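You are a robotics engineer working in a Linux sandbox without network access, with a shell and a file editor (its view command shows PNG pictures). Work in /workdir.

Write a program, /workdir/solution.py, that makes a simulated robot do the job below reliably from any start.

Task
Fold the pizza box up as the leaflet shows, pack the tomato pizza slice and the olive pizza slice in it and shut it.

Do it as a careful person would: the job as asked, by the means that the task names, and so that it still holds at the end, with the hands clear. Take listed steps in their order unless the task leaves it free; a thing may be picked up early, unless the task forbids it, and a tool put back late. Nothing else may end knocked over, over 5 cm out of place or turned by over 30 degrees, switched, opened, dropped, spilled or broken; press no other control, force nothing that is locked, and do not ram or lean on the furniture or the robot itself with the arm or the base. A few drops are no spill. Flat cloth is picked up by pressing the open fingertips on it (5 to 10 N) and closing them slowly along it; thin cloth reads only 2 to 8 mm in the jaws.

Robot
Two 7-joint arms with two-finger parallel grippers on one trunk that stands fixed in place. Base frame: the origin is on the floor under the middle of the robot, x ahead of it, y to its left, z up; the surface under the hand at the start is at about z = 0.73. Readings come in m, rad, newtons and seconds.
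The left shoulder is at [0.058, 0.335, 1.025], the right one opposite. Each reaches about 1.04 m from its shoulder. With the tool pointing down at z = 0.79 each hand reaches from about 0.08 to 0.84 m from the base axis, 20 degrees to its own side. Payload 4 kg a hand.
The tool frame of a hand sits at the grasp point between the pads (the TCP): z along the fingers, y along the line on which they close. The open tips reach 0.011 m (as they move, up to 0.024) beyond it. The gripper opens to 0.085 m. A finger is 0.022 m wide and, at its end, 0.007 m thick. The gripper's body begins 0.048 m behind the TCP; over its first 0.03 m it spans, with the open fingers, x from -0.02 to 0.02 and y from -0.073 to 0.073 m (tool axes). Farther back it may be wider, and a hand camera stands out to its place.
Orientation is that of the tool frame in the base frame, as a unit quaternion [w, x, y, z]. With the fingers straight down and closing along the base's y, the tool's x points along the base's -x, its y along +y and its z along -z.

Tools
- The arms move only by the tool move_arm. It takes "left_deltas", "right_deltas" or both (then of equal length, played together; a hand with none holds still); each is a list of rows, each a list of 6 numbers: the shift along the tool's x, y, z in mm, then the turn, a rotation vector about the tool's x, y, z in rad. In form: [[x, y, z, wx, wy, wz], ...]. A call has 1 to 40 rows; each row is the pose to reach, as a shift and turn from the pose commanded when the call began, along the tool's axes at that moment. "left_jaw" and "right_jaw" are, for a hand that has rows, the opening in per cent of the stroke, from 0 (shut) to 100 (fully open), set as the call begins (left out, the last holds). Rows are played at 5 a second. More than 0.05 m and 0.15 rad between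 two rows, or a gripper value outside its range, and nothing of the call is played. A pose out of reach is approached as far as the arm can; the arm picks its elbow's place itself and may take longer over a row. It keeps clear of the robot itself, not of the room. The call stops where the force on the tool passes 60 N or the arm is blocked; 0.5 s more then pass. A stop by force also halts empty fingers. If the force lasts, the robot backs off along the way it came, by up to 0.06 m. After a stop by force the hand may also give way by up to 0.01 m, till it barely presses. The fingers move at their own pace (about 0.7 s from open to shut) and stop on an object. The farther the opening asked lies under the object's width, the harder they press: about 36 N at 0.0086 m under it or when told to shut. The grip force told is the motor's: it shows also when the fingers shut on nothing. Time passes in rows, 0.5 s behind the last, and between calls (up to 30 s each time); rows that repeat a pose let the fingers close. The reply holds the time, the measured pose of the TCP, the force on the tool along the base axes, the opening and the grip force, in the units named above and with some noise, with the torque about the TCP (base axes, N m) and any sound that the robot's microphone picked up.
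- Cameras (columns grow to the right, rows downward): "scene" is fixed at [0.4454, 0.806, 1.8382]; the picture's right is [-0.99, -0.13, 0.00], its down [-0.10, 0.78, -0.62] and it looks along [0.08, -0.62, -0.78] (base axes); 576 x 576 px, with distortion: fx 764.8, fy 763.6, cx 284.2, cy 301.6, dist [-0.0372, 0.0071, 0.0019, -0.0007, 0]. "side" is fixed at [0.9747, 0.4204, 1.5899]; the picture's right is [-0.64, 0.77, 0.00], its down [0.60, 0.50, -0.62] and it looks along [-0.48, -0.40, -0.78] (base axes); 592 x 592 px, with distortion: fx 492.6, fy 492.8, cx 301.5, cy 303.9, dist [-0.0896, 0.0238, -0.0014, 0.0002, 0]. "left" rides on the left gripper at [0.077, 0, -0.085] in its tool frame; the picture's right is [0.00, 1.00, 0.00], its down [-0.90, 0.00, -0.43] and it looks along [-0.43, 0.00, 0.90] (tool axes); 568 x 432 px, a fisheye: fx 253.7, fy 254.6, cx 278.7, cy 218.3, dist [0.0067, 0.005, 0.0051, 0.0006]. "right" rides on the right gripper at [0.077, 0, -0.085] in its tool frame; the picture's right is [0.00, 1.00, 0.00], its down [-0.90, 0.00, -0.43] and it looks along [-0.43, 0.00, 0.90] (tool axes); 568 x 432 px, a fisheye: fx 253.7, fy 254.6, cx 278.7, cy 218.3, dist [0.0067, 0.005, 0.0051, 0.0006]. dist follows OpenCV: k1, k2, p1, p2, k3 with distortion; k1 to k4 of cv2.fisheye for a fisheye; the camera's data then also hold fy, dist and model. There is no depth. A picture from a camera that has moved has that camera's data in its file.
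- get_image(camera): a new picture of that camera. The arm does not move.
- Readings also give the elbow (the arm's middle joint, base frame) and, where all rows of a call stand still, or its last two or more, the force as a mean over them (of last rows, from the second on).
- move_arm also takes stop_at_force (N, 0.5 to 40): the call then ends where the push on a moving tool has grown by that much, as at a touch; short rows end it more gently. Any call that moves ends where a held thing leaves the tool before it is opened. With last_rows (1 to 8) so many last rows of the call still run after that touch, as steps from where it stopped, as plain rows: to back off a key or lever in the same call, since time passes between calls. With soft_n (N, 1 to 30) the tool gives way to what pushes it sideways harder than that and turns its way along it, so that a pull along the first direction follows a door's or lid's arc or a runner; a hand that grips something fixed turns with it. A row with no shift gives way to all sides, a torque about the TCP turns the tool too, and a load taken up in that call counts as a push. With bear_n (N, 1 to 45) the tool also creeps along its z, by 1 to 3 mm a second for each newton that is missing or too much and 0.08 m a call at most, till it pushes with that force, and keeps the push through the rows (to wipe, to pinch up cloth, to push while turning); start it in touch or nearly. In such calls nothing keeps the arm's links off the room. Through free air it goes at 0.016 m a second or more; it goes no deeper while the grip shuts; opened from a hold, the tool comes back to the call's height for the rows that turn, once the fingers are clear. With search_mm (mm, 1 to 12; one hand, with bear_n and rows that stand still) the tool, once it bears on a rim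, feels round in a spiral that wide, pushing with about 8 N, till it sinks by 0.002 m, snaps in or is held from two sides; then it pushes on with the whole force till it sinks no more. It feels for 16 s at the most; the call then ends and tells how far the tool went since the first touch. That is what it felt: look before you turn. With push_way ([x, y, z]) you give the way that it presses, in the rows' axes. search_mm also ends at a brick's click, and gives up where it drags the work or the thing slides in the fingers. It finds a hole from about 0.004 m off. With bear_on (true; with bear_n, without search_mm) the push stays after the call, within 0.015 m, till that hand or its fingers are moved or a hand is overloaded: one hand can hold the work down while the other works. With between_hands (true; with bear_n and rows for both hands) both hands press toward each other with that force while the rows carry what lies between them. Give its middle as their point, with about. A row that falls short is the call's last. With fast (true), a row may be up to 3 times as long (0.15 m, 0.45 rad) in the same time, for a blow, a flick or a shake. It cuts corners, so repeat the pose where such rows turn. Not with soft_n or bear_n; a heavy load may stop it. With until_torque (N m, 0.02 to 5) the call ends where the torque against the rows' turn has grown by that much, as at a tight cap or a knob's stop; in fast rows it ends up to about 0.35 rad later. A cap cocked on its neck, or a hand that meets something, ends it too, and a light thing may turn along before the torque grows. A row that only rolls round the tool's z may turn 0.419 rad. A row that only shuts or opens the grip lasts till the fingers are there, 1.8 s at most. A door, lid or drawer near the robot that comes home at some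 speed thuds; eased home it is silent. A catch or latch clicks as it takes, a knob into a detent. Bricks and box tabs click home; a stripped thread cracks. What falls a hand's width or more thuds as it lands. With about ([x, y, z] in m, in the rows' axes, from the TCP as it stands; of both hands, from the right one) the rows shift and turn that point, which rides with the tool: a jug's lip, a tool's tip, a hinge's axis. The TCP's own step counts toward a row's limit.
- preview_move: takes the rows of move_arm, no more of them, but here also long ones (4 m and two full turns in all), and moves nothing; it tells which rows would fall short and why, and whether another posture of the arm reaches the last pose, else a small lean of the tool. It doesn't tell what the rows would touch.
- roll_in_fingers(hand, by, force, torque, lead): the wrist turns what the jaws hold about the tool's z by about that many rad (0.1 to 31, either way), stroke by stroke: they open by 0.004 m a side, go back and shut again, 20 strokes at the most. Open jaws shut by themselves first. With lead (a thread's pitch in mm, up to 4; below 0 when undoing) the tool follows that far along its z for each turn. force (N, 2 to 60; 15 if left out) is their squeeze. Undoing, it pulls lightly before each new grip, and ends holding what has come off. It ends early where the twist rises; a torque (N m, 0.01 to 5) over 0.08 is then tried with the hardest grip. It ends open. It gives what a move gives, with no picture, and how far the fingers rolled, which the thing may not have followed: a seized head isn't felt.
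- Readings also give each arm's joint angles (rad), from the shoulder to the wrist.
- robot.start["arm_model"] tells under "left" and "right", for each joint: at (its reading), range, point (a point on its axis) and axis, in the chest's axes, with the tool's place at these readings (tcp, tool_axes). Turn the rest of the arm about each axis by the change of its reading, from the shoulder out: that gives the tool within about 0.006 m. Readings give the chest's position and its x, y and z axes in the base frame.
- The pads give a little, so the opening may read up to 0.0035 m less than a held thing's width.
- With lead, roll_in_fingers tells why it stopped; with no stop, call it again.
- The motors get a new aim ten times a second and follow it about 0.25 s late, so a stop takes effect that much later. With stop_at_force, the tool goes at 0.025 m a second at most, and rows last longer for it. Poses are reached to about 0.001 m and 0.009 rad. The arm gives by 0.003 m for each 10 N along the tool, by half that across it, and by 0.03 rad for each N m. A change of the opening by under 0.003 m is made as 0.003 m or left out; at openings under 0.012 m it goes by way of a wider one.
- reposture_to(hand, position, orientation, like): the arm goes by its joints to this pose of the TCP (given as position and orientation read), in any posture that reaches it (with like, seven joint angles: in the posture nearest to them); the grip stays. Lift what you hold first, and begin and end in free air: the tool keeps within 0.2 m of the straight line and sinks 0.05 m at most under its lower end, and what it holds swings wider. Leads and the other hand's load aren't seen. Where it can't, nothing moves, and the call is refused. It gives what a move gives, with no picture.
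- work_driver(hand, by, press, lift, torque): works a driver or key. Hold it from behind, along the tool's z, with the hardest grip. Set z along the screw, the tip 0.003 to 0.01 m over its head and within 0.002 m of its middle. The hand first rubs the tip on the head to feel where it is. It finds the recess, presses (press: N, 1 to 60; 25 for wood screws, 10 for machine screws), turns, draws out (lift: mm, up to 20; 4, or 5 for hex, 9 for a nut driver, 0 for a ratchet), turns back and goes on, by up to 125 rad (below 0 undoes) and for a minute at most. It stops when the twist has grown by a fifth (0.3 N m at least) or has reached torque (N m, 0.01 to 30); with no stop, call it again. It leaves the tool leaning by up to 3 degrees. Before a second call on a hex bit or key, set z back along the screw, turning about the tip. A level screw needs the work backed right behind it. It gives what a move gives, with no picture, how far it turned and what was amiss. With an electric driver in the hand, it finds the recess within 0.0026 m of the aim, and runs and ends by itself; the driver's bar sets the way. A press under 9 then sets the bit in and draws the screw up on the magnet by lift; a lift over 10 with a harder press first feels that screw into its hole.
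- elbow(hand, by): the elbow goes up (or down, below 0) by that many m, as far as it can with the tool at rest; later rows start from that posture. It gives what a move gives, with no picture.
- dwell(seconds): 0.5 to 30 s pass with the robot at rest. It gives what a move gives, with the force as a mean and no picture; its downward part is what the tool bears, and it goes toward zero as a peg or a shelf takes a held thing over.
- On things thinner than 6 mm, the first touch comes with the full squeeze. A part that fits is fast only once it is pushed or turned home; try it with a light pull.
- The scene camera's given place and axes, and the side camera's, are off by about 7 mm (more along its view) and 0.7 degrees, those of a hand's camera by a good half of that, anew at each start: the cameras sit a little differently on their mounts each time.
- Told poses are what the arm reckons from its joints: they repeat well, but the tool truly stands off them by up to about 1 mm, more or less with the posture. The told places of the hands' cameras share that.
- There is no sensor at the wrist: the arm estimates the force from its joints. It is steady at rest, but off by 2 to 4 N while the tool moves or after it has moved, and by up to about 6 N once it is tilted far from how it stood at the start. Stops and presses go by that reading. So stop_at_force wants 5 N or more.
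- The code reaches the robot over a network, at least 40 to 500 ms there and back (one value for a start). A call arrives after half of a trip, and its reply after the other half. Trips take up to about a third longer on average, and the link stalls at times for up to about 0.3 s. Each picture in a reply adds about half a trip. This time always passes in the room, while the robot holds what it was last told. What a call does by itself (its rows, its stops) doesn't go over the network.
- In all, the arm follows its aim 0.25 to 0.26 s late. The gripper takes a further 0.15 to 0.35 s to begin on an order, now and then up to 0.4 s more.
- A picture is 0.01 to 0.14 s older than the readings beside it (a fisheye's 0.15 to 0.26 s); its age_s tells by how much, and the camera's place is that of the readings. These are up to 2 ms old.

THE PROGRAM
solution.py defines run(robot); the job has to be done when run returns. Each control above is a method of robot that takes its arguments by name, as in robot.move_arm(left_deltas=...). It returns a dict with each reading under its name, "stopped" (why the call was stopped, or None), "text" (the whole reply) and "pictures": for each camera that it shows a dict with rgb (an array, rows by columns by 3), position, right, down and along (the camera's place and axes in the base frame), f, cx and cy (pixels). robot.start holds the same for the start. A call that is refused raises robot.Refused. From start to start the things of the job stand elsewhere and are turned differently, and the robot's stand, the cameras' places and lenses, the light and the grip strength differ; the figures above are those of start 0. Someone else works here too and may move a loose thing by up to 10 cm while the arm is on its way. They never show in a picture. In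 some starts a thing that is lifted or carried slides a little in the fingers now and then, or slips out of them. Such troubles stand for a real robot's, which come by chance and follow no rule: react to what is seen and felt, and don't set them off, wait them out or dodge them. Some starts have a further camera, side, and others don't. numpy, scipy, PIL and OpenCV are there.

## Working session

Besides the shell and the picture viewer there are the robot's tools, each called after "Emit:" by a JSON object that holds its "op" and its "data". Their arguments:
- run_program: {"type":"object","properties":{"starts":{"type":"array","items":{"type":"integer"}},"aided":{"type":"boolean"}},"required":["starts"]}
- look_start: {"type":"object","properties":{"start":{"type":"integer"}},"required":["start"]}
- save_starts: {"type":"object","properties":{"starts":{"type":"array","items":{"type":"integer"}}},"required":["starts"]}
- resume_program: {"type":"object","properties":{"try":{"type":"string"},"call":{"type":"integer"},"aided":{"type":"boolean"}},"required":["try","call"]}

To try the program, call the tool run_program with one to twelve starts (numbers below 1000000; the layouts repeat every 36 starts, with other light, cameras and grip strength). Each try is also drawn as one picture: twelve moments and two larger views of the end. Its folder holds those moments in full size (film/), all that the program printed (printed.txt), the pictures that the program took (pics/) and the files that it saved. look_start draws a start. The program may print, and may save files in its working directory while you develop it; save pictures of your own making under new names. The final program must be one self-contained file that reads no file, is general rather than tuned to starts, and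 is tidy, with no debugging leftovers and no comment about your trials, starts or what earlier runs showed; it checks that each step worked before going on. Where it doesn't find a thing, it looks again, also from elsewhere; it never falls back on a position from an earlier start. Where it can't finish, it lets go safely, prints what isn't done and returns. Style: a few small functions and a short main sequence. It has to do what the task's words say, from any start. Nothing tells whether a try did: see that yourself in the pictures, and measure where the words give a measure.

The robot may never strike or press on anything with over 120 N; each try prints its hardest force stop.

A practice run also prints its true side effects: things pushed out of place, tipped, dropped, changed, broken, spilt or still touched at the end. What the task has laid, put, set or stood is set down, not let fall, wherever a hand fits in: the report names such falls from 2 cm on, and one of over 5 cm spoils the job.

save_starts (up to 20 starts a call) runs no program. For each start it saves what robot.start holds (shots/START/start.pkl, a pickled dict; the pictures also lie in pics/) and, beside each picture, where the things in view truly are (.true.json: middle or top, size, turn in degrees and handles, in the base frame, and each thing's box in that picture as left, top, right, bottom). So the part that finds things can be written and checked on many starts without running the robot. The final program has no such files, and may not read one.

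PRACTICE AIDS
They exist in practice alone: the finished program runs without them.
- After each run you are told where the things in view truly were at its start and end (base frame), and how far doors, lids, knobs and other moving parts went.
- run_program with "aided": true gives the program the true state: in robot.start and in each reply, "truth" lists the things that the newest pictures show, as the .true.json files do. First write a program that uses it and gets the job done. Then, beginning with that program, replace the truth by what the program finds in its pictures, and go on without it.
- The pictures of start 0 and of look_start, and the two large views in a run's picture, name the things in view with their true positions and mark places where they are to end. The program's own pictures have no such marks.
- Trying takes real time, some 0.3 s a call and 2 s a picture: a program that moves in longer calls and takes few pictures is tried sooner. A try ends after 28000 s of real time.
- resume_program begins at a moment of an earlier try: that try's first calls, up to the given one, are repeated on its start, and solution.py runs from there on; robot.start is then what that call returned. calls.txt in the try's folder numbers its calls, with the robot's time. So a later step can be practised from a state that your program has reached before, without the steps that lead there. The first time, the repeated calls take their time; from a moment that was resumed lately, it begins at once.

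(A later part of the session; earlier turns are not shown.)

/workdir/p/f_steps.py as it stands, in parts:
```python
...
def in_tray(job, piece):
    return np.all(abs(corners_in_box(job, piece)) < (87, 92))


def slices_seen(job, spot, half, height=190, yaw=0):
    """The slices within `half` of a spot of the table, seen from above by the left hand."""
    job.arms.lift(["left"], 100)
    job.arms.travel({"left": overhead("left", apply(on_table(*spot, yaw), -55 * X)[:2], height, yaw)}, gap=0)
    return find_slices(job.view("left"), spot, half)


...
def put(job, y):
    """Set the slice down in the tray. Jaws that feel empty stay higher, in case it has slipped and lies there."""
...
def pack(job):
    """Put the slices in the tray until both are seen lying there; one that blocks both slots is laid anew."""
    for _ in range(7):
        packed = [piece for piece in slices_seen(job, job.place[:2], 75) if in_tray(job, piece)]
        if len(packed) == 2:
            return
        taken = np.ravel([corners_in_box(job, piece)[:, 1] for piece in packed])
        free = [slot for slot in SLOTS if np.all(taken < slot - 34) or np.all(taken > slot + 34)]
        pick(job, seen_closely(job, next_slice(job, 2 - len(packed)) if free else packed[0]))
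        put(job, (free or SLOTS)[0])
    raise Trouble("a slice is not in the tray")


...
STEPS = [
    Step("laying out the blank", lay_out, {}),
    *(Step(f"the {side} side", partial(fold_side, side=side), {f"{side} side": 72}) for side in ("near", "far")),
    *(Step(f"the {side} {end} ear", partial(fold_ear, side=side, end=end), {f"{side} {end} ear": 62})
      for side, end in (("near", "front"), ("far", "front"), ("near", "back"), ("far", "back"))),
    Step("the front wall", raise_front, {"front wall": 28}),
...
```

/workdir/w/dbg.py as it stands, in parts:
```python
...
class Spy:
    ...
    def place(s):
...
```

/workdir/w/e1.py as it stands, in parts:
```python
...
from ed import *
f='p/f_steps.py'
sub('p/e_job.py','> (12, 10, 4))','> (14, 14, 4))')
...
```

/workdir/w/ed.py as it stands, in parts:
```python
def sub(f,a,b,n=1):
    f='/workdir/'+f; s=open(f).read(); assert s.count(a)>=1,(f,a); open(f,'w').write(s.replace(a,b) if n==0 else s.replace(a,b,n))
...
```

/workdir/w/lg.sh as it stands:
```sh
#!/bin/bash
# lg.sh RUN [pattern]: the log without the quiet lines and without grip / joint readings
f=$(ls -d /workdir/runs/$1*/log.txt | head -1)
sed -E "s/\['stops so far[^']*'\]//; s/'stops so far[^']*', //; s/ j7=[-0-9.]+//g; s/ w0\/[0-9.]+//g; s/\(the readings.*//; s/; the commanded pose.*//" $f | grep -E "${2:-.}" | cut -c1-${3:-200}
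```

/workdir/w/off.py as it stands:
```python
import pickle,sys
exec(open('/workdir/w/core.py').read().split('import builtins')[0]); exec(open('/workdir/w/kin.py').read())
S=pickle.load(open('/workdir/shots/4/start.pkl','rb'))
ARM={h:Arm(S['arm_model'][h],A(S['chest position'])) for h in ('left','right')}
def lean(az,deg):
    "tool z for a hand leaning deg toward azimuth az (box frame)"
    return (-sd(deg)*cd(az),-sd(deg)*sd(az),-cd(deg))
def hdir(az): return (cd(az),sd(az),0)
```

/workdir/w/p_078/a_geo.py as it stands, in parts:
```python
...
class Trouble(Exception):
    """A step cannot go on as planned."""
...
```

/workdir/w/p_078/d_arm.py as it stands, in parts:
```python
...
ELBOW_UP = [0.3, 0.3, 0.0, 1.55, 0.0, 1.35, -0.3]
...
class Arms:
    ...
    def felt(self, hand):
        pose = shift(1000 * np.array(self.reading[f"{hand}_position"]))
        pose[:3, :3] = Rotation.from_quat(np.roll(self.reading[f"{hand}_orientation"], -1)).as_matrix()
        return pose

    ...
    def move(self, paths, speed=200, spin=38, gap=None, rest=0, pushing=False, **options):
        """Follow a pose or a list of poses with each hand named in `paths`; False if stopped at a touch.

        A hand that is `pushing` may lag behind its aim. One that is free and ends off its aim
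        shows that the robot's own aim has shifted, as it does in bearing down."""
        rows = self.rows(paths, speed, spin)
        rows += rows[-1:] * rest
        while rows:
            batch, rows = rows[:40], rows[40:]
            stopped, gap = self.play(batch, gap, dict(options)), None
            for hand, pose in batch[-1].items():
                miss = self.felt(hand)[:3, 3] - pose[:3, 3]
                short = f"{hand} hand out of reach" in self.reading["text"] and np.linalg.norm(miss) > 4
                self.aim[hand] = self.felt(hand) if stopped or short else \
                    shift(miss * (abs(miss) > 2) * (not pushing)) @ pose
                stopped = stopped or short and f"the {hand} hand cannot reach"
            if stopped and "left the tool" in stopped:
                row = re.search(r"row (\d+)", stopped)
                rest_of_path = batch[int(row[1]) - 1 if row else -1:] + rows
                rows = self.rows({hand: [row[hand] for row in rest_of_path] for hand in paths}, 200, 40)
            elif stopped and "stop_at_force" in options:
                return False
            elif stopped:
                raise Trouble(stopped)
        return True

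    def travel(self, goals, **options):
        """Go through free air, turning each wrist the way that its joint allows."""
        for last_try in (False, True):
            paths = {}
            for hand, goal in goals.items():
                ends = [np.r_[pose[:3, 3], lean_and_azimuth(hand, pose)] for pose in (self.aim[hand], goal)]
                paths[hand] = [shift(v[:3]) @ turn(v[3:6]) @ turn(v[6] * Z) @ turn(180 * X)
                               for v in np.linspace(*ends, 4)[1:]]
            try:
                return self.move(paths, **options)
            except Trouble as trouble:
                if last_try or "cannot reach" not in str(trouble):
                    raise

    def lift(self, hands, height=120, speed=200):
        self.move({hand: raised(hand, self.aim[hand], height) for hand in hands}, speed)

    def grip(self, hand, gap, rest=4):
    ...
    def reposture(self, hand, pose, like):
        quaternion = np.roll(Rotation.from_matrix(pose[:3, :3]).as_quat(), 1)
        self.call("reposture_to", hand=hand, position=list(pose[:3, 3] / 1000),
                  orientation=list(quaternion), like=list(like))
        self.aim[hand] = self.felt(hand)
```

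```bash
cd /workdir; grep -n "= *\(job\.\)\?\(arms\|self\)\.\(move\|travel\)\|if .*\.move(\|return .*\.move(" p/*.py; python3 - <<'E'
import sys; sys.path.insert(0,'w')
from ed import *
sub('p/d_arm.py','''named in `paths`; False if stopped at a touch.''','''named in `paths`, or up to a touch that is asked for.''')
sub('p/d_arm.py','''            elif stopped and "stop_at_force" in options:
                return False
            elif stopped:
                raise Trouble(stopped)
        return True
''','''            elif stopped and "as much as was asked" in stopped:
                return
            elif stopped:
                raise Trouble(stopped)
''')
sub('p/d_arm.py','''                if last_try or "cannot reach" not in str(trouble):
                    raise
''','''                if last_try or "cannot reach" not in str(trouble):
                    raise
            for hand in goals:
                if abs(self.reading[f"{hand}_joint angles"][0]) > 2.9:
                    self.unwind(hand)
''')
sub('p/d_arm.py','''        self.aim[hand] = self.felt(hand)

''','''        self.aim[hand] = self.felt(hand)

    def unwind(self, hand):
        """Moving to and fro winds the shoulder's joints toward their ends; bring the elbow back over the arm."""
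        self.lift([hand], 180, 100)
        self.reposture(hand, self.aim[hand], [*ELBOW_UP[:6], self.reading[f"{hand}_joint angles"][6]])

''') if False else None
E
tail -12 p/d_arm.py; grep -ho "stopped in row[^\"']*" runs/0[5-8]*/log.txt | sed -E 's/row [0-9]+//; s/[0-9.]+/N/g' | cut -c1-140 | sort | uniq -c; grep -n "stopped" runs/080_start4/printed.txt | head -3
```

```text
p/d_arm.py:109:                return self.move(paths, **options)
    def bear(self, hand, newtons=30):
        """Press straight down, and keep pressing until the hand is moved."""
        self.move({hand: self.aim[hand]}, rest=4, pushing=True,
                  bear_n=newtons, bear_on=True, push_way=list(-self.aim[hand][2, :3]))

    def reposture(self, hand, pose, like):
        quaternion = np.roll(Rotation.from_matrix(pose[:3, :3]).as_quat(), 1)
        self.call("reposture_to", hand=hand, position=list(pose[:3, 3] / 1000),
                  orientation=list(quaternion), like=list(like))
        self.aim[hand] = self.felt(hand)


      2 stopped in  (left hand): the arm was blocked (hand on the other arm); the commanded pose is now the measured one
    113 stopped in  (left hand): the force on the tool changed by as much as was asked; the commanded pose now lies on the row
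    140 stopped in  (left hand): the held thing left the tool; the commanded pose is now the measured one
      2 stopped in  (right hand): the force on the tool changed by as much as was asked; the commanded pose now lies on the row
      4 stopped in  (right hand): the force on the tool passed its limit at N N (the readings are from after the stop); the commanded pose is now th
```

```bash
cd /workdir; python3 - <<'E'
import sys; sys.path.insert(0,'w')
from ed import *
sub('p/d_arm.py','''elif stopped and "as much as was asked" in stopped:''','''elif stopped and "stop_at_force" in options and "cannot reach" not in stopped:''')
s=open('p/d_arm.py').read().rstrip('\n')+'''

    def unwind(self, hand):
        """Moving to and fro winds the shoulder's joints toward their ends; bring the elbow back over the arm."""
        self.lift([hand], 180, 100)
        self.reposture(hand, self.aim[hand], [*ELBOW_UP[:6], self.reading[f"{hand}_joint angles"][6]])


'''
open('p/d_arm.py','w').write(s)
sub('p/f_steps.py','''        packed = [piece for piece in slices_seen(job, job.place[:2], 75) if in_tray(job, piece)]
        if len(packed) == 2:
            return
''','''        packed = [piece for piece in slices_seen(job, job.place[:2], 75) if in_tray(job, piece)]
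        job.arms.unwind("left")
        if len(packed) == 2:
            return
''')
E
cat > w/exp.py <<'E'

_pack = pack
def pack2(job):
    put(job, -22); _pack(job)
STEPS[-2] = STEPS[-2]._replace(action=pack2)
E
python3 w/mk.py exp 080_start4:301
```

```text
(no output)
```

Emit:
{"op": "resume_program", "data": {"try": "080_start4", "call": 301, "aided": true}}

```text
start 4: the program ran to its end; ended at 823 s after 46 calls; force stops 0; side effects: none; picture: runs/090_start4/film.png
truly, at the start (base frame, m): pizza box middle [0.367, -0.083, 0.731], turned 180.0 degrees; tomato pizza slice middle [0.317, 0.289, 0.75], turned 62.0 degrees; pizza box inside top [0.367, -0.084, 0.732], turned 180.0 degrees; olive pizza slice middle [0.394, 0.251, 0.75], turned 67.0 degrees; serving board middle [0.355, 0.27, 0.736], turned -26.0 degrees; bottle pump middle [0.501, 0.57, 0.796], turned 0.0 degrees; pizza box left side middle [0.484, -0.084, 0.731], turned to 0.0 degrees (shut 90.0, open 0.0); pizza box left front ear middle [0.485, 0.038, 0.731], turned to -0.0 degrees (shut 90.0, open 0.0); pizza box left back ear middle [0.483, -0.204, 0.731], turned to 0.0 degrees (shut 90.0, open 0.0); pizza box front wall middle [0.368, 0.038, 0.731], turned to -0.0 degrees (shut 90.0, open 0.0); pizza box back wall middle [0.366, -0.204, 0.731], turned to -0.0 degrees (shut 90.0, open 0.0); pizza box leaflet middle [0.732, -0.117, 0.863], turned -72.0 degrees; pizza box wall top middle [0.368, 0.066, 0.731], turned to -0.0 degrees (shut 90.0, open 0.0); pizza box inner wall middle [0.369, 0.094, 0.731], turned to -0.0 degrees (shut 90.0, open 0.0); pizza box right side middle [0.25, -0.082, 0.731], turned to 0.0 degrees (shut 90.0, open 0.0); palm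 brush middle [0.58, 0.575, 0.774], turned 90.0 degrees
truly, at the end (base frame, m): pizza box middle [0.307, -0.008, 0.731], turned -180.0 degrees; tomato pizza slice middle [0.306, -0.054, 0.74], turned -176.0 degrees; pizza box inside top [0.307, -0.009, 0.732], turned -180.0 degrees; olive pizza slice middle [0.307, 0.014, 0.74], turned -180.0 degrees; pizza box wall top middle [0.307, 0.085, 0.783], turned to 94.2 degrees (shut 90.0, open 0.0); pizza box lid middle [0.307, -0.014, 0.782], turned to 92.7 degrees (shut 90.0, open 0.0); pizza box lid flap middle [0.307, 0.078, 0.759], turned to 87.1 degrees (shut 90.0, open 0.0); pizza box front wall middle [0.307, 0.087, 0.757], turned to 89.5 degrees (shut 90.0, open 0.0); pizza box inner wall middle [0.307, 0.082, 0.757], turned to 85.0 degrees (shut 90.0, open 0.0); pizza box right front ear middle [0.245, 0.084, 0.757], turned to 89.6 degrees (shut 90.0, open 0.0); pizza box left front ear middle [0.369, 0.085, 0.757], turned to 89.6 degrees (shut 90.0, open 0.0); pizza box right lid wing middle [0.221, -0.01, 0.761], turned to 92.8 degrees (shut 90.0, open 0.0); pizza box back wall middle [0.307, -0.104, 0.757], turned to 87.7 degrees (shut 90.0, open 0.0); pizza box right back ear middle [0.244, -0.101, 0.757], turned to 89.5 degrees (shut 90.0, open 0.0); pizza box right side middle [0.216, -0.008, 0.757], turned to 89.7 degrees (shut 90.0, open 0.0); pizza box left lid wing middle [0.393, -0.01, 0.761], turned to 94.5 degrees (shut 90.0, open 0.0)
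truly, parts that move: pizza box left side turns from 90 (shut) to 0 (open) degrees: 0 at the start, 0 to 148.8 on the way, 89.7 at the end; pizza box left front ear turns from 90 (shut) to 0 (open) degrees: -0 at the start, -27.2 to 156.2 on the way, 89.6 at the end; pizza box left back ear turns from 90 (shut) to 0 (open) degrees: 0 at the start, -27.2 to 156.9 on the way, 89.5 at the end; pizza box front wall turns from 90 (shut) to 0 (open) degrees: -0 at the start, -0.1 to 90.5 on the way, 89.5 at the end; pizza box back wall turns from 90 (shut) to 0 (open) degrees: -0 at the start, -3.2 to 90.5 on the way, 87.7 at the end; pizza box wall top turns from 90 (shut) to 0 (open) degrees: -0 at the start, -0 to 102.9 on the way, 94.2 at the end; pizza box inner wall turns from 90 (shut) to 0 (open) degrees: -0 at the start, -0 to 105.6 on the way, 85 at the end; pizza box right side turns from 90 (shut) to 0 (open) degrees: 0 at the start, 0 to 148.7 on the way, 89.7 at the end
```

```bash
cd /workdir; w/lg.sh 090 . 170 | head -24; head -14 runs/090*/joints.txt | cut -c1-60; tail -1 runs/090*/log.txt
```

```text
#STEP packing the slices call 301 t695
!302 t698 put.travel l F[0, 0, -1] w50/1.3 fwall=90 wtop=94 iwall=85 nside=90 nwing=93 nbear=93 nfear=90 fside=90 fwing=95 fbear=93 ffear=90 box[310, -9, 731, 180, 0] tom
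 303 t700 unwind.lift l F[0, 1, 0] w50/1.7 olive[329, 64, 919, 156, 0] 
 304 t710 unwind.reposture l F[-1, 2, 0] w50/1.6  
 305 t712 put.travel l F[0, 2, 1] w50/1.3 olive[312, 13, 804, 180, 0] 
-306 confirm [-0.4  0.5 -0. ] 258
 307 t717 pack2.put l F[0, 2, 0] w50/1.9 olive[312, 13, 741, 180, 0] 
 308 t719 put.grip l F[0, 2, 1] w58/0.0  
 309 t720 put.lift l F[-1, 1, 1] w58/0.2  
 310 t722 slices_seen.lift l F[0, 1, 0] w58/0.0  
 311 t723 slices_seen.travel l F[-1, 1, 0]  
-  slices [([305.0, -60.0, -1.0], 1.41), ([311.0, 11.0, 0.0], 1.16)]
 313 t725 unwind.lift l F[-1, 2, 1]  
 314 t726 unwind.reposture l F[-1, 1, 0]  
 315 t727 look.lift l F[-1, 1, 0] r F[-2, 0, 0]  
 316 t729 look.travel l F[0, 1, 0] r F[-1, -1, 0]  
-318 see lr [311.1  -9.7 180.1] err [ 1.1 -0.4  0.1] 599 
#STEP shutting the lid call 318 t729
 319 t734 lift_lid.travel r F[-1, 1, 0] flap=61 
 320 t737 lift_lid.travel l F[0, 1, 1] w53/0.1  
-321 confirm [ 0.6 -2.7 -0.3] 137
 322 t742 back_lid.lift_lid l F[0, 2, 1] w53/0.0  
 323 t745 lift_lid.pinch l F[-1, 1, 5] w2/28.9 flap=100 box[309, -24, 731, 180, 0] tomato[308, -70, 740, 185, 0] olive[309, -2, 740, 180, 0] 
 324 t749 back_lid.lift_lid l F[1, 0, 1] w2/28.6 bwall=49 lid=7 flap=78 box[308, -8, 731, 181, 0] tomato[307, -54, 740, 185, 0] olive[308, 15, 740, 180, 0] 
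302 3.06 -1.143 1.644 2.073 1.218 1.307 -1.511 0.098 0.003 -
303 2.997 -0.976 1.433 1.925 0.965 1.482 -1.375 0.098 0.005 
304 0.291 0.37 -0.63 1.878 0.251 0.972 -0.613 0.098 0.005 -0
305 0.63 0.592 -0.379 1.95 0.344 0.663 -1.232 0.098 0.005 -0
306
307 0.688 0.723 -0.3 1.991 0.429 0.49 -1.306 0.098 0.005 -0.
308 0.688 0.721 -0.3 1.991 0.429 0.49 -1.306 0.098 0.005 -0.
309 0.616 0.56 -0.398 1.941 0.326 0.702 -1.216 0.098 0.005 -
310 0.6 0.524 -0.417 1.92 0.3 0.757 -1.194 0.098 0.005 -0.39
311 0.661 0.36 -0.511 1.82 0.209 1.014 -1.264 0.098 0.005 -0
312
313 0.661 0.361 -0.511 1.822 0.209 1.012 -1.264 0.098 0.005 
314 0.771 0.337 -0.36 1.827 0.141 1.004 -1.185 0.098 0.005 -
315 0.771 0.337 -0.36 1.827 0.141 1.004 -1.187 0.098 0.003 -
#END call 347 t822 {'fwall': 90, 'wtop': 94, 'iwall': 85, 'bwall': 88, 'lid': 93, 'flap': 87, 'nside': 90, 'nwing': 93, 'nbear': 90, 'nfear': 90, 'fside': 90, 'fwing': 94, 'fbear': 90, 'ffear': 90}
```

```bash
cd /workdir; python3 w/mk.py; python3 w/dry.py q 13 6 2>&1 | tail -5
```

```text
layout 13 calls 251 t 578 edge 226 board 148 [341. -10. 180.]
layout 6 calls 251 t 577 edge 326 board -31 [ 441. -166.  180.]
```

Emit:
{"op": "run_program", "data": {"starts": [724,363,366,372,378,388,742,751,729,736], "aided": true}}

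```text
start 724: the program ran to its end; ended at 753 s after 355 calls; force stops 0; side effects: none; picture: runs/091_start724/film.png
truly, at the start (base frame, m): pizza box middle [0.367, -0.083, 0.731], turned 180.0 degrees; tomato pizza slice middle [0.317, 0.289, 0.75], turned 62.0 degrees; pizza box inside top [0.367, -0.084, 0.732], turned 180.0 degrees; olive pizza slice middle [0.394, 0.251, 0.75], turned 67.0 degrees; bottle pump middle [0.501, 0.57, 0.796], turned 0.0 degrees; pizza box leaflet middle [0.732, -0.117, 0.863], turned -72.0 degrees; pizza box left side middle [0.484, -0.084, 0.731], turned to 0.0 degrees (shut 90.0, open 0.0); palm brush middle [0.58, 0.575, 0.774], turned 90.0 degrees; pizza box left back ear middle [0.483, -0.204, 0.731], turned to 0.0 degrees (shut 90.0, open 0.0); serving board middle [0.355, 0.27, 0.736], turned -26.0 degrees; pizza box left front ear middle [0.485, 0.037, 0.731], turned to -0.0 degrees (shut 90.0, open 0.0); pizza box back wall middle [0.366, -0.204, 0.731], turned to -0.0 degrees (shut 90.0, open 0.0); pizza box left lid wing middle [0.474, -0.326, 0.731], turned to 0.0 degrees (shut 90.0, open 0.0); pizza box front wall middle [0.368, 0.038, 0.731], turned to -0.0 degrees (shut 90.0, open 0.0); small wooden board middle [0.585, 0.645, 0.771], turned -90.0 degrees; pizza box wall top middle [0.369, 0.066, 0.731], turned to -0.0 degrees (shut 90.0, open 0.0)
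truly, at the end (base frame, m): pizza box middle [0.31, -0.006, 0.731], turned 180.0 degrees; tomato pizza slice middle [0.315, -0.06, 0.74], turned -180.0 degrees; pizza box inside top [0.31, -0.007, 0.732], turned 180.0 degrees; olive pizza slice middle [0.316, 0.014, 0.74], turned -179.0 degrees; pizza box wall top middle [0.31, 0.086, 0.783], turned to 93.7 degrees (shut 90.0, open 0.0); pizza box lid middle [0.31, -0.012, 0.783], turned to 92.0 degrees (shut 90.0, open 0.0); pizza box lid flap middle [0.31, 0.08, 0.762], turned to 87.8 degrees (shut 90.0, open 0.0); pizza box front wall middle [0.31, 0.089, 0.757], turned to 89.5 degrees (shut 90.0, open 0.0); pizza box inner wall middle [0.31, 0.083, 0.757], turned to 85.5 degrees (shut 90.0, open 0.0); pizza box right front ear middle [0.248, 0.086, 0.757], turned to 89.6 degrees (shut 90.0, open 0.0); pizza box left front ear middle [0.372, 0.086, 0.757], turned to 89.6 degrees (shut 90.0, open 0.0); pizza box right lid wing middle [0.224, -0.007, 0.763], turned to 94.7 degrees (shut 90.0, open 0.0); pizza box back wall middle [0.309, -0.102, 0.757], turned to 87.7 degrees (shut 90.0, open 0.0); pizza box right back ear middle [0.246, -0.098, 0.757], turned to 90.1 degrees (shut 90.0, open 0.0); pizza box right side middle [0.219, -0.006, 0.757], turned to 90.0 degrees (shut 90.0, open 0.0); pizza box left back ear middle [0.372, -0.099, 0.757], turned to 90.1 degrees (shut 90.0, open 0.0)
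truly, parts that move: pizza box left side turns from 90 (shut) to 0 (open) degrees: 0 at the start, 0 to 149.7 on the way, 89.8 at the end; pizza box left back ear turns from 90 (shut) to 0 (open) degrees: 0 at the start, -27.7 to 158.1 on the way, 90.1 at the end; pizza box left front ear turns from 90 (shut) to 0 (open) degrees: -0 at the start, -27.7 to 159.5 on the way, 89.6 at the end; pizza box back wall turns from 90 (shut) to 0 (open) degrees: -0 at the start, -3.8 to 90.5 on the way, 87.7 at the end; pizza box left lid wing turns from 90 (shut) to 0 (open) degrees: 0 at the start, 0 to 156.2 on the way, 93.2 at the end; pizza box front wall turns from 90 (shut) to 0 (open) degrees: -0 at the start, -0.1 to 90.9 on the way, 89.5 at the end; pizza box wall top turns from 90 (shut) to 0 (open) degrees: -0 at the start, -0 to 98.4 on the way, 93.7 at the end; pizza box inner wall turns from 90 (shut) to 0 (open) degrees: -0 at the start, -0 to 106 on the way, 85.5 at the end

start 363: the program ran to its end; ended at 729 s after 361 calls; force stops 0; side effects: none; picture: runs/091_start363/film.png
truly, at the start (base frame, m): pizza box middle [0.426, 0.0, 0.731], turned -153.0 degrees; tomato pizza slice middle [0.435, 0.372, 0.75], turned 14.0 degrees; pizza box inside top [0.427, -0.002, 0.732], turned -153.0 degrees; olive pizza slice middle [0.458, 0.289, 0.75], turned 19.0 degrees; serving board middle [0.446, 0.33, 0.736], turned -74.0 degrees; pizza box right side middle [0.322, -0.054, 0.731], turned to 0.0 degrees (shut 90.0, open 0.0); bottle pump middle [0.551, 0.62, 0.796], turned 0.0 degrees; pizza box front wall middle [0.371, 0.107, 0.731], turned to -0.0 degrees (shut 90.0, open 0.0); pizza box right front ear middle [0.267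, 0.053, 0.731], turned to -0.0 degrees (shut 90.0, open 0.0); pizza box back wall middle [0.482, -0.108, 0.731], turned to -0.0 degrees (shut 90.0, open 0.0); pizza box right back ear middle [0.378, -0.161, 0.731], turned to 0.0 degrees (shut 90.0, open 0.0); pizza box wall top middle [0.358, 0.132, 0.731], turned to -0.0 degrees (shut 90.0, open 0.0); pizza box left side middle [0.53, 0.053, 0.731], turned to 0.0 degrees (shut 90.0, open 0.0); pizza box inner wall middle [0.345, 0.157, 0.731], turned to -0.0 degrees (shut 90.0, open 0.0); pizza box left front ear middle [0.474, 0.161, 0.731], turned to -0.0 degrees (shut 90.0, open 0.0); pizza box left back ear middle [0.585, -0.053, 0.731], turned to 0.0 degrees (shut 90.0, open 0.0)
truly, at the end (base frame, m): pizza box middle [0.339, -0.008, 0.731], turned -180.0 degrees; tomato pizza slice middle [0.341, -0.066, 0.74], turned 1.0 degrees; pizza box inside top [0.339, -0.009, 0.732], turned -180.0 degrees; olive pizza slice middle [0.34, 0.008, 0.74], turned 0.0 degrees; pizza box wall top middle [0.338, 0.084, 0.783], turned to 93.8 degrees (shut 90.0, open 0.0); pizza box lid middle [0.339, -0.014, 0.783], turned to 92.1 degrees (shut 90.0, open 0.0); pizza box lid flap middle [0.338, 0.078, 0.761], turned to 87.7 degrees (shut 90.0, open 0.0); pizza box front wall middle [0.338, 0.087, 0.757], turned to 89.5 degrees (shut 90.0, open 0.0); pizza box inner wall middle [0.338, 0.082, 0.757], turned to 85.4 degrees (shut 90.0, open 0.0); pizza box right front ear middle [0.277, 0.084, 0.757], turned to 89.6 degrees (shut 90.0, open 0.0); pizza box left front ear middle [0.4, 0.085, 0.757], turned to 89.6 degrees (shut 90.0, open 0.0); pizza box right lid wing middle [0.253, -0.01, 0.762], turned to 93.6 degrees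 (shut 90.0, open 0.0); pizza box back wall middle [0.34, -0.104, 0.757], turned to 87.7 degrees (shut 90.0, open 0.0); pizza box right side middle [0.248, -0.009, 0.757], turned to 89.8 degrees (shut 90.0, open 0.0); pizza box left lid wing middle [0.425, -0.009, 0.762], turned to 93.7 degrees (shut 90.0, open 0.0); pizza box left back ear middle [0.403, -0.1, 0.757], turned to 89.5 degrees (shut 90.0, open 0.0)
truly, parts that move: pizza box right side turns from 90 (shut) to 0 (open) degrees: 0 at the start, 0 to 149.8 on the way, 89.8 at the end; pizza box front wall turns from 90 (shut) to 0 (open) degrees: -0 at the start, -0.1 to 90.9 on the way, 89.5 at the end; pizza box right front ear turns from 90 (shut) to 0 (open) degrees: -0 at the start, -27.7 to 171.8 on the way, 89.6 at the end; pizza box back wall turns from 90 (shut) to 0 (open) degrees: -0 at the start, -4.3 to 90.5 on the way, 87.7 at the end; pizza box right back ear turns from 90 (shut) to 0 (open) degrees: 0 at the start, -27.7 to 157.4 on the way, 89.5 at the end; pizza box wall top turns from 90 (shut) to 0 (open) degrees: -0 at the start, -0 to 98 on the way, 93.8 at the end; pizza box left side turns from 90 (shut) to 0 (open) degrees: 0 at the start, 0 to 149.2 on the way, 89.8 at the end; pizza box inner wall turns from 90 (shut) to 0 (open) degrees: -0 at the start, -0 to 105.2 on the way, 85.4 at the end

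start 366: the program ran to its end; ended at 897 s after 383 calls; force stops 0; side effects: none; picture: runs/091_start366/film.png
truly, at the start (base frame, m): pizza box middle [0.46, -0.281, 0.731], turned -173.0 degrees; tomato pizza slice middle [0.608, 0.043, 0.75], turned -154.0 degrees; pizza box inside top [0.461, -0.282, 0.732], turned -173.0 degrees; olive pizza slice middle [0.568, 0.119, 0.75], turned -149.0 degrees; pizza box back wall middle [0.476, -0.401, 0.731], turned to -0.0 degrees (shut 90.0, open 0.0); pizza box right side middle [0.344, -0.296, 0.731], turned to -0.0 degrees (shut 90.0, open 0.0); pizza box left side middle [0.576, -0.266, 0.731], turned to 0.0 degrees (shut 90.0, open 0.0); pizza box right back ear middle [0.36, -0.415, 0.731], turned to 0.0 degrees (shut 90.0, open 0.0); pizza box front wall middle [0.445, -0.161, 0.731], turned to -0.0 degrees (shut 90.0, open 0.0); pizza box left back ear middle [0.592, -0.385, 0.731], turned to 0.0 degrees (shut 90.0, open 0.0); pizza box wall top middle [0.441, -0.133, 0.731], turned to -0.0 degrees (shut 90.0, open 0.0); pizza box right front ear middle [0.329, -0.176, 0.731], turned to -0.0 degrees (shut 90.0, open 0.0); serving board middle [0.588, 0.081, 0.736], turned 118.0 degrees; pizza box left front ear middle [0.561, -0.146, 0.731], turned to -0.0 degrees (shut 90.0, open 0.0); pizza box inner wall middle [0.438, -0.106, 0.731], turned to -0.0 degrees (shut 90.0, open 0.0); pizza box lid middle [0.491, -0.517, 0.731], turned to 0.0 degrees (shut 90.0, open 0.0)
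truly, at the end (base frame, m): pizza box middle [0.445, -0.196, 0.731], turned 179.0 degrees; tomato pizza slice middle [0.447, -0.261, 0.74], turned 179.0 degrees; pizza box inside top [0.445, -0.197, 0.732], turned 179.0 degrees; olive pizza slice middle [0.448, -0.172, 0.74], turned 177.0 degrees; pizza box wall top middle [0.446, -0.103, 0.783], turned to 95.2 degrees (shut 90.0, open 0.0); pizza box front wall middle [0.446, -0.101, 0.757], turned to 89.5 degrees (shut 90.0, open 0.0); pizza box inner wall middle [0.446, -0.106, 0.757], turned to 83.9 degrees (shut 90.0, open 0.0); pizza box right front ear middle [0.385, -0.103, 0.756], turned to 89.6 degrees (shut 90.0, open 0.0); pizza box right lid wing middle [0.354, -0.436, 0.752], turned to 92.7 degrees (shut 90.0, open 0.0); pizza box left front ear middle [0.508, -0.105, 0.757], turned to 89.6 degrees (shut 90.0, open 0.0); pizza box right back ear middle [0.38, -0.287, 0.756], turned to 89.6 degrees (shut 90.0, open 0.0); pizza box right side middle [0.354, -0.195, 0.757], turned to 90.9 degrees (shut 90.0, open 0.0); pizza box left lid wing middle [0.526, -0.439, 0.752], turned to 94.8 degrees (shut 90.0, open 0.0); pizza box left back ear middle [0.506, -0.29, 0.757], turned to 88.1 degrees (shut 90.0, open 0.0); pizza box lid middle [0.441, -0.434, 0.731], turned to -0.1 degrees (shut 90.0, open 0.0); pizza box lid flap middle [0.439, -0.533, 0.751], turned to 67.4 degrees (shut 90.0, open 0.0)
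truly, parts that move: pizza box back wall turns from 90 (shut) to 0 (open) degrees: -0 at the start, -4 to 80.4 on the way, 0 at the end; pizza box right side turns from 90 (shut) to 0 (open) degrees: -0 at the start, -0 to 148.8 on the way, 90.9 at the end; pizza box left side turns from 90 (shut) to 0 (open) degrees: 0 at the start, 0 to 148.4 on the way, 89.8 at the end; pizza box right back ear turns from 90 (shut) to 0 (open) degrees: 0 at the start, -27.4 to 160.2 on the way, 89.6 at the end; pizza box front wall turns from 90 (shut) to 0 (open) degrees: -0 at the start, -0 to 90.7 on the way, 89.5 at the end; pizza box left back ear turns from 90 (shut) to 0 (open) degrees: 0 at the start, -26 to 156.7 on the way, 88.1 at the end; pizza box wall top turns from 90 (shut) to 0 (open) degrees: -0 at the start, -0 to 100 on the way, 95.2 at the end; pizza box right front ear turns from 90 (shut) to 0 (open) degrees: -0 at the start, -27.4 to 158.8 on the way, 89.6 at the end

start 372: the program ran to its end; ended at 794 s after 359 calls; force stops 0; side effects: none; picture: runs/091_start372/film.png
truly, at the start (base frame, m): pizza box middle [0.569, -0.233, 0.731], turned -162.0 degrees; tomato pizza slice middle [0.539, 0.169, 0.75], turned 36.0 degrees; pizza box inside top [0.57, -0.234, 0.732], turned -162.0 degrees; olive pizza slice middle [0.592, 0.101, 0.75], turned 41.0 degrees; serving board middle [0.566, 0.135, 0.736], turned -52.0 degrees; pizza box right back ear middle [0.495, -0.383, 0.731], turned to 0.0 degrees (shut 90.0, open 0.0); pizza box back wall middle [0.607, -0.347, 0.731], turned to -0.0 degrees (shut 90.0, open 0.0); pizza box right side middle [0.458, -0.269, 0.731], turned to 0.0 degrees (shut 90.0, open 0.0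); pizza box right lid wing middle [0.541, -0.496, 0.731], turned to 0.0 degrees (shut 90.0, open 0.0); pizza box inner wall middle [0.514, -0.064, 0.731], turned to -0.0 degrees (shut 90.0, open 0.0); pizza box lid middle [0.643, -0.459, 0.731], turned to 0.0 degrees (shut 90.0, open 0.0); pizza box wall top middle [0.523, -0.091, 0.731], turned to -0.0 degrees (shut 90.0, open 0.0); pizza box left front ear middle [0.643, -0.081, 0.731], turned to -0.0 degrees (shut 90.0, open 0.0); pizza box front wall middle [0.532, -0.118, 0.731], turned to -0.0 degrees (shut 90.0, open 0.0); pizza box left back ear middle [0.717, -0.311, 0.731], turned to 0.0 degrees (shut 90.0, open 0.0); pizza box right front ear middle [0.421, -0.153, 0.731], turned to -0.0 degrees (shut 90.0, open 0.0)
truly, at the end (base frame, m): pizza box middle [0.44, -0.121, 0.731], turned 180.0 degrees; tomato pizza slice middle [0.44, -0.178, 0.74], turned 178.0 degrees; pizza box inside top [0.44, -0.123, 0.732], turned 180.0 degrees; olive pizza slice middle [0.437, -0.1, 0.74], turned -179.0 degrees; pizza box wall top middle [0.44, -0.029, 0.783], turned to 93.5 degrees (shut 90.0, open 0.0); pizza box lid middle [0.44, -0.127, 0.783], turned to 91.9 degrees (shut 90.0, open 0.0); pizza box lid flap middle [0.44, -0.035, 0.761], turned to 88.0 degrees (shut 90.0, open 0.0); pizza box front wall middle [0.44, -0.026, 0.757], turned to 89.5 degrees (shut 90.0, open 0.0); pizza box inner wall middle [0.44, -0.032, 0.757], turned to 85.7 degrees (shut 90.0, open 0.0); pizza box right front ear middle [0.379, -0.028, 0.757], turned to 89.6 degrees (shut 90.0, open 0.0); pizza box left front ear middle [0.502, -0.029, 0.757], turned to 89.6 degrees (shut 90.0, open 0.0); pizza box right lid wing middle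 [0.353, -0.122, 0.762], turned to 92.4 degrees (shut 90.0, open 0.0); pizza box back wall middle [0.439, -0.217, 0.757], turned to 88.0 degrees (shut 90.0, open 0.0); pizza box right back ear middle [0.376, -0.211, 0.757], turned to 93.3 degrees (shut 90.0, open 0.0); pizza box right side middle [0.349, -0.121, 0.757], turned to 89.7 degrees (shut 90.0, open 0.0); pizza box left back ear middle [0.503, -0.213, 0.757], turned to 91.4 degrees (shut 90.0, open 0.0)
truly, parts that move: pizza box right back ear turns from 90 (shut) to 0 (open) degrees: 0 at the start, -25.4 to 159.6 on the way, 93.3 at the end; pizza box back wall turns from 90 (shut) to 0 (open) degrees: -0 at the start, -3.3 to 90.5 on the way, 88 at the end; pizza box right side turns from 90 (shut) to 0 (open) degrees: 0 at the start, 0 to 148.1 on the way, 89.7 at the end; pizza box right lid wing turns from 90 (shut) to 0 (open) degrees: 0 at the start, 0 to 155.5 on the way, 92.4 at the end; pizza box inner wall turns from 90 (shut) to 0 (open) degrees: -0 at the start, -0 to 105.6 on the way, 85.7 at the end; pizza box lid turns from 90 (shut) to 0 (open) degrees: 0 at the start, -0.4 to 91.9 on the way, 91.9 at the end; pizza box wall top turns from 90 (shut) to 0 (open) degrees: -0 at the start, -0 to 99.3 on the way, 93.5 at the end; pizza box left front ear turns from 90 (shut) to 0 (open) degrees: -0 at the start, -25.4 to 155.9 on the way, 89.6 at the end

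start 378: the program ran to its end; ended at 834 s after 392 calls; force stops 0; side effects: none; picture: runs/091_start378/film.png
truly, at the start (base frame, m): pizza box middle [0.484, -0.226, 0.731], turned 178.0 degrees; tomato pizza slice middle [0.546, 0.114, 0.75], turned 120.0 degrees; pizza box inside top [0.484, -0.227, 0.732], turned 178.0 degrees; olive pizza slice middle [0.619, 0.159, 0.75], turned 125.0 degrees; pizza box back wall middle [0.48, -0.346, 0.731], turned to -0.0 degrees (shut 90.0, open 0.0); pizza box left back ear middle [0.597, -0.35, 0.731], turned to 0.0 degrees (shut 90.0, open 0.0); pizza box left side middle [0.601, -0.23, 0.731], turned to 0.0 degrees (shut 90.0, open 0.0); serving board middle [0.583, 0.136, 0.736], turned 32.0 degrees; pizza box lid middle [0.476, -0.463, 0.731], turned to 0.0 degrees (shut 90.0, open 0.0); pizza box left lid wing middle [0.585, -0.471, 0.731], turned to 0.0 degrees (shut 90.0, open 0.0); pizza box right back ear middle [0.363, -0.342, 0.731], turned to 0.0 degrees (shut 90.0, open 0.0); pizza box right side middle [0.367, -0.222, 0.731], turned to 0.0 degrees (shut 90.0, open 0.0); pizza box leaflet middle [0.823, -0.245, 0.863], turned -95.0 degrees; pizza box right lid wing middle [0.368, -0.464, 0.731], turned to 0.0 degrees (shut 90.0, open 0.0); pizza box front wall middle [0.488, -0.105, 0.731], turned to -0.0 degrees (shut 90.0, open 0.0); pizza box left front ear middle [0.605, -0.108, 0.731], turned to -0.0 degrees (shut 90.0, open 0.0)
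truly, at the end (base frame, m): pizza box middle [0.442, -0.11, 0.731], turned 179.0 degrees; tomato pizza slice middle [0.445, -0.161, 0.74], turned 174.0 degrees; pizza box inside top [0.442, -0.111, 0.732], turned 179.0 degrees; olive pizza slice middle [0.447, -0.088, 0.74], turned 179.0 degrees; pizza box wall top middle [0.443, -0.017, 0.783], turned to 92.4 degrees (shut 90.0, open 0.0); pizza box lid middle [0.442, -0.115, 0.782], turned to 92.4 degrees (shut 90.0, open 0.0); pizza box lid flap middle [0.443, -0.023, 0.76], turned to 87.4 degrees (shut 90.0, open 0.0); pizza box front wall middle [0.443, -0.015, 0.757], turned to 89.5 degrees (shut 90.0, open 0.0); pizza box inner wall middle [0.443, -0.02, 0.757], turned to 86.8 degrees (shut 90.0, open 0.0); pizza box right front ear middle [0.381, -0.016, 0.757], turned to 89.6 degrees (shut 90.0, open 0.0); pizza box left front ear middle [0.505, -0.018, 0.757], turned to 89.6 degrees (shut 90.0, open 0.0); pizza box right lid wing middle [0.355, -0.11, 0.762], turned to 93.0 degrees (shut 90.0, open 0.0); pizza box back wall middle [0.44, -0.205, 0.757], turned to 87.9 degrees (shut 90.0, open 0.0); pizza box right back ear middle [0.377, -0.2, 0.757], turned to 91.6 degrees (shut 90.0, open 0.0); pizza box right side middle [0.351, -0.108, 0.757], turned to 89.7 degrees (shut 90.0, open 0.0); pizza box left back ear middle [0.504, -0.202, 0.757], turned to 91.6 degrees (shut 90.0, open 0.0)
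truly, parts that move: pizza box back wall turns from 90 (shut) to 0 (open) degrees: -0 at the start, -3.1 to 90.5 on the way, 87.9 at the end; pizza box left back ear turns from 90 (shut) to 0 (open) degrees: 0 at the start, -27.7 to 156.8 on the way, 91.6 at the end; pizza box left side turns from 90 (shut) to 0 (open) degrees: 0 at the start, 0 to 149.4 on the way, 89.7 at the end; pizza box lid turns from 90 (shut) to 0 (open) degrees: 0 at the start, -0.4 to 92.4 on the way, 92.4 at the end; pizza box left lid wing turns from 90 (shut) to 0 (open) degrees: 0 at the start, 0 to 159.1 on the way, 94.7 at the end; pizza box right back ear turns from 90 (shut) to 0 (open) degrees: 0 at the start, -27.7 to 158.7 on the way, 91.6 at the end; pizza box right side turns from 90 (shut) to 0 (open) degrees: 0 at the start, 0 to 149.4 on the way, 89.7 at the end; pizza box right lid wing turns from 90 (shut) to 0 (open) degrees: 0 at the start, 0 to 156.5 on the way, 93 at the end

start 388: the program ran to its end; ended at 861 s after 360 calls; force stops 0; side effects: none; picture: runs/091_start388/film.png
truly, at the start (base frame, m): pizza box middle [0.401, -0.299, 0.731], turned -173.0 degrees; tomato pizza slice middle [0.401, 0.097, 0.75], turned 55.0 degrees; pizza box inside top [0.401, -0.3, 0.732], turned -173.0 degrees; olive pizza slice middle [0.473, 0.05, 0.75], turned 60.0 degrees; serving board middle [0.437, 0.073, 0.736], turned -33.0 degrees; pizza box left side middle [0.517, -0.284, 0.731], turned to 0.0 degrees (shut 90.0, open 0.0); pizza box left back ear middle [0.532, -0.403, 0.731], turned to 0.0 degrees (shut 90.0, open 0.0); pizza box back wall middle [0.416, -0.418, 0.731], turned to -0.0 degrees (shut 90.0, open 0.0); pizza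 box leaflet middle [0.724, -0.328, 0.863], turned -103.0 degrees; pizza box left front ear middle [0.501, -0.163, 0.731], turned to -0.0 degrees (shut 90.0, open 0.0); pizza box front wall middle [0.385, -0.179, 0.731], turned to -0.0 degrees (shut 90.0, open 0.0); pizza box right side middle [0.285, -0.314, 0.731], turned to 0.0 degrees (shut 90.0, open 0.0); pizza box left lid wing middle [0.539, -0.524, 0.731], turned to 0.0 degrees (shut 90.0, open 0.0); pizza box right back ear middle [0.3, -0.433, 0.731], turned to 0.0 degrees (shut 90.0, open 0.0); pizza box lid middle [0.431, -0.534, 0.731], turned to 0.0 degrees (shut 90.0, open 0.0); pizza box wall top middle [0.382, -0.151, 0.731], turned to -0.0 degrees (shut 90.0, open 0.0)
truly, at the end (base frame, m): pizza box middle [0.343, -0.176, 0.731], turned 180.0 degrees; tomato pizza slice middle [0.342, -0.214, 0.74], turned -176.0 degrees; pizza box inside top [0.343, -0.177, 0.732], turned 180.0 degrees; olive pizza slice middle [0.344, -0.143, 0.74], turned 179.0 degrees; pizza box wall top middle [0.343, -0.083, 0.783], turned to 93.2 degrees (shut 90.0, open 0.0); pizza box lid middle [0.343, -0.181, 0.783], turned to 92.0 degrees (shut 90.0, open 0.0); pizza box lid flap middle [0.343, -0.089, 0.762], turned to 87.8 degrees (shut 90.0, open 0.0); pizza box front wall middle [0.343, -0.081, 0.757], turned to 89.5 degrees (shut 90.0, open 0.0); pizza box inner wall middle [0.343, -0.086, 0.757], turned to 86.0 degrees (shut 90.0, open 0.0); pizza box right front ear middle [0.281, -0.083, 0.757], turned to 89.6 degrees (shut 90.0, open 0.0); pizza box left front ear middle [0.405, -0.084, 0.757], turned to 89.6 degrees (shut 90.0, open 0.0); pizza box right lid wing middle [0.257, -0.177, 0.763], turned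 to 93.9 degrees (shut 90.0, open 0.0); pizza box back wall middle [0.342, -0.271, 0.757], turned to 87.7 degrees (shut 90.0, open 0.0); pizza box right back ear middle [0.279, -0.268, 0.757], turned to 89.7 degrees (shut 90.0, open 0.0); pizza box right side middle [0.252, -0.175, 0.757], turned to 89.8 degrees (shut 90.0, open 0.0); pizza box left lid wing middle [0.429, -0.178, 0.763], turned to 93.8 degrees (shut 90.0, open 0.0)
truly, parts that move: pizza box left side turns from 90 (shut) to 0 (open) degrees: 0 at the start, 0 to 149.7 on the way, 89.8 at the end; pizza box left back ear turns from 90 (shut) to 0 (open) degrees: 0 at the start, -27.7 to 158.1 on the way, 89.7 at the end; pizza box back wall turns from 90 (shut) to 0 (open) degrees: -0 at the start, -2.4 to 90.5 on the way, 87.7 at the end; pizza box left front ear turns from 90 (shut) to 0 (open) degrees: -0 at the start, -27.7 to 156 on the way, 89.6 at the end; pizza box front wall turns from 90 (shut) to 0 (open) degrees: -0 at the start, -0.1 to 90.9 on the way, 89.5 at the end; pizza box right side turns from 90 (shut) to 0 (open) degrees: 0 at the start, 0 to 148.5 on the way, 89.8 at the end; pizza box left lid wing turns from 90 (shut) to 0 (open) degrees: 0 at the start, 0 to 158 on the way, 93.8 at the end; pizza box right back ear turns from 90 (shut) to 0 (open) degrees: 0 at the start, -26.5 to 159.5 on the way, 89.7 at the end

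start 742: the program ran to its end; ended at 792 s after 363 calls; force stops 0; side effects: none; picture: runs/091_start742/film.png
truly, at the start (base frame, m): pizza box middle [0.333, -0.035, 0.731], turned 179.0 degrees; tomato pizza slice middle [0.335, 0.295, 0.751], turned 18.0 degrees; pizza box inside top [0.333, -0.036, 0.732], turned 179.0 degrees; olive pizza slice middle [0.364, 0.214, 0.752], turned 23.0 degrees; pizza box left side middle [0.45, -0.038, 0.731], turned to -0.0 degrees (shut 90.0, open 0.0); bottle pump middle [0.501, 0.57, 0.796], turned 0.0 degrees; pizza box leaflet middle [0.681, -0.051, 0.863], turned -78.0 degrees; pizza box left back ear middle [0.447, -0.158, 0.731], turned to 0.0 degrees (shut 90.0, open 0.0); pizza box left front ear middle [0.452, 0.084, 0.731], turned to -0.0 degrees (shut 90.0, open 0.0); pizza box back wall middle [0.33, -0.156, 0.731], turned to 0.0 degrees (shut 90.0, open 0.0); pizza box front wall middle [0.336, 0.086, 0.731], turned to 0.0 degrees (shut 90.0, open 0.0); serving board middle [0.349, 0.254, 0.737], turned -70.0 degrees; pizza box wall top middle [0.336, 0.114, 0.731], turned to -0.1 degrees (shut 90.0, open 0.0); palm brush middle [0.58, 0.575, 0.774], turned 90.0 degrees; pizza box inner wall middle [0.337, 0.142, 0.731], turned to -0.1 degrees (shut 90.0, open 0.0); pizza box left lid wing middle [0.436, -0.279, 0.731], turned to -0.0 degrees (shut 90.0, open 0.0)
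truly, at the end (base frame, m): pizza box middle [0.307, -0.007, 0.731], turned 180.0 degrees; tomato pizza slice middle [0.31, -0.062, 0.74], turned 0.0 degrees; pizza box inside top [0.307, -0.008, 0.732], turned 180.0 degrees; olive pizza slice middle [0.309, 0.013, 0.74], turned -1.0 degrees; pizza box wall top middle [0.308, 0.085, 0.783], turned to 93.4 degrees (shut 90.0, open 0.0); pizza box lid middle [0.307, -0.013, 0.781], turned to 93.3 degrees (shut 90.0, open 0.0); pizza box front wall middle [0.308, 0.088, 0.757], turned to 89.5 degrees (shut 90.0, open 0.0); pizza box lid flap middle [0.308, 0.079, 0.757], turned to 86.6 degrees (shut 90.0, open 0.0); pizza box inner wall middle [0.308, 0.082, 0.757], turned to 85.8 degrees (shut 90.0, open 0.0); pizza box right front ear middle [0.246, 0.085, 0.756], turned to 89.6 degrees (shut 90.0, open 0.0); pizza box left front ear middle [0.369, 0.085, 0.757], turned to 89.6 degrees (shut 90.0, open 0.0); pizza box back wall middle [0.307, -0.103, 0.757], turned to 87.8 degrees (shut 90.0, open 0.0); pizza box right lid wing middle [0.221, -0.009, 0.76], turned to 92.8 degrees (shut 90.0, open 0.0); pizza box right back ear middle [0.244, -0.099, 0.756], turned to 89.6 degrees (shut 90.0, open 0.0); pizza box right side middle [0.217, -0.007, 0.757], turned to 90.6 degrees (shut 90.0, open 0.0); pizza box left back ear middle [0.37, -0.1, 0.757], turned to 89.5 degrees (shut 90.0, open 0.0)
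truly, parts that move: pizza box left side turns from 90 (shut) to 0 (open) degrees: -0 at the start, -0 to 149.9 on the way, 90 at the end; pizza box left back ear turns from 90 (shut) to 0 (open) degrees: 0 at the start, -27.7 to 157.8 on the way, 89.5 at the end; pizza box left front ear turns from 90 (shut) to 0 (open) degrees: -0 at the start, -27.7 to 158.5 on the way, 89.6 at the end; pizza box back wall turns from 90 (shut) to 0 (open) degrees: 0 at the start, -3.4 to 90.5 on the way, 87.8 at the end; pizza box front wall turns from 90 (shut) to 0 (open) degrees: 0 at the start, -0.1 to 90.9 on the way, 89.5 at the end; pizza box wall top turns from 90 (shut) to 0 (open) degrees: -0.1 at the start, -0.1 to 101.6 on the way, 93.4 at the end; pizza box inner wall turns from 90 (shut) to 0 (open) degrees: -0.1 at the start, -0.1 to 106.2 on the way, 85.8 at the end; pizza box left lid wing turns from 90 (shut) to 0 (open) degrees: -0 at the start, -0 to 157.9 on the way, 93.9 at the end

start 751: the program ran to its end; ended at 736 s after 355 calls; force stops 0; side effects: none; picture: runs/091_start751/film.png
truly, at the start (base frame, m): pizza box middle [0.398, -0.076, 0.731], turned 176.0 degrees; tomato pizza slice middle [0.352, 0.282, 0.75], turned -16.0 degrees; pizza box inside top [0.398, -0.077, 0.732], turned 176.0 degrees; olive pizza slice middle [0.331, 0.199, 0.75], turned -11.0 degrees; pizza box front wall middle [0.407, 0.044, 0.731], turned to -0.0 degrees (shut 90.0, open 0.0); pizza box right side middle [0.281, -0.068, 0.731], turned to 0.0 degrees (shut 90.0, open 0.0); pizza box wall top middle [0.409, 0.073, 0.731], turned to -0.0 degrees (shut 90.0, open 0.0); pizza box right front ear middle [0.29, 0.054, 0.731],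 turned to -0.0 degrees (shut 90.0, open 0.0); serving board middle [0.341, 0.241, 0.736], turned -104.0 degrees; pizza box inner wall middle [0.411, 0.101, 0.731], turned to -0.0 degrees (shut 90.0, open 0.0); pizza box left side middle [0.515, -0.084, 0.731], turned to 0.0 degrees (shut 90.0, open 0.0); pizza box back wall middle [0.389, -0.196, 0.731], turned to -0.0 degrees (shut 90.0, open 0.0); pizza box left front ear middle [0.523, 0.037, 0.731], turned to -0.0 degrees (shut 90.0, open 0.0); pizza box right back ear middle [0.273, -0.187, 0.731], turned to 0.0 degrees (shut 90.0, open 0.0); bottle pump middle [0.501, 0.57, 0.796], turned 0.0 degrees; pizza box left back ear middle [0.506, -0.204, 0.731], turned to 0.0 degrees (shut 90.0, open 0.0)
truly, at the end (base frame, m): pizza box middle [0.311, -0.01, 0.731], turned -180.0 degrees; tomato pizza slice middle [0.313, -0.054, 0.74], turned -1.0 degrees; pizza box inside top [0.311, -0.012, 0.732], turned -180.0 degrees; olive pizza slice middle [0.313, 0.02, 0.74], turned 0.0 degrees; pizza box wall top middle [0.31, 0.082, 0.783], turned to 93.6 degrees (shut 90.0, open 0.0); pizza box lid middle [0.311, -0.016, 0.782], turned to 92.8 degrees (shut 90.0, open 0.0); pizza box lid flap middle [0.31, 0.076, 0.759], turned to 87.0 degrees (shut 90.0, open 0.0); pizza box front wall middle [0.31, 0.084, 0.757], turned to 89.5 degrees (shut 90.0, open 0.0); pizza box inner wall middle [0.31, 0.079, 0.757], turned to 85.5 degrees (shut 90.0, open 0.0); pizza box right front ear middle [0.249, 0.082, 0.757], turned to 89.6 degrees (shut 90.0, open 0.0); pizza box left front ear middle [0.372, 0.082, 0.757], turned to 89.6 degrees (shut 90.0, open 0.0); pizza box right lid wing middle [0.224, -0.013, 0.761], turned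 to 92.5 degrees (shut 90.0, open 0.0); pizza box back wall middle [0.311, -0.106, 0.757], turned to 87.8 degrees (shut 90.0, open 0.0); pizza box right back ear middle [0.248, -0.103, 0.757], turned to 89.9 degrees (shut 90.0, open 0.0); pizza box right side middle [0.22, -0.011, 0.757], turned to 89.7 degrees (shut 90.0, open 0.0); pizza box left lid wing middle [0.397, -0.012, 0.761], turned to 93.4 degrees (shut 90.0, open 0.0)
truly, parts that move: pizza box front wall turns from 90 (shut) to 0 (open) degrees: -0 at the start, -0.1 to 90.9 on the way, 89.5 at the end; pizza box right side turns from 90 (shut) to 0 (open) degrees: 0 at the start, 0 to 149.2 on the way, 89.7 at the end; pizza box wall top turns from 90 (shut) to 0 (open) degrees: -0 at the start, -0 to 100.5 on the way, 93.6 at the end; pizza box right front ear turns from 90 (shut) to 0 (open) degrees: -0 at the start, -27.7 to 168 on the way, 89.6 at the end; pizza box inner wall turns from 90 (shut) to 0 (open) degrees: -0 at the start, -0 to 105.4 on the way, 85.5 at the end; pizza box left side turns from 90 (shut) to 0 (open) degrees: 0 at the start, 0 to 150 on the way, 89.8 at the end; pizza box back wall turns from 90 (shut) to 0 (open) degrees: -0 at the start, -4 to 90.5 on the way, 87.8 at the end; pizza box left front ear turns from 90 (shut) to 0 (open) degrees: -0 at the start, -27.7 to 156.5 on the way, 89.6 at the end

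start 729: the program ran to its end; ended at 759 s after 355 calls; force stops 0; side effects: none; picture: runs/091_start729/film.png
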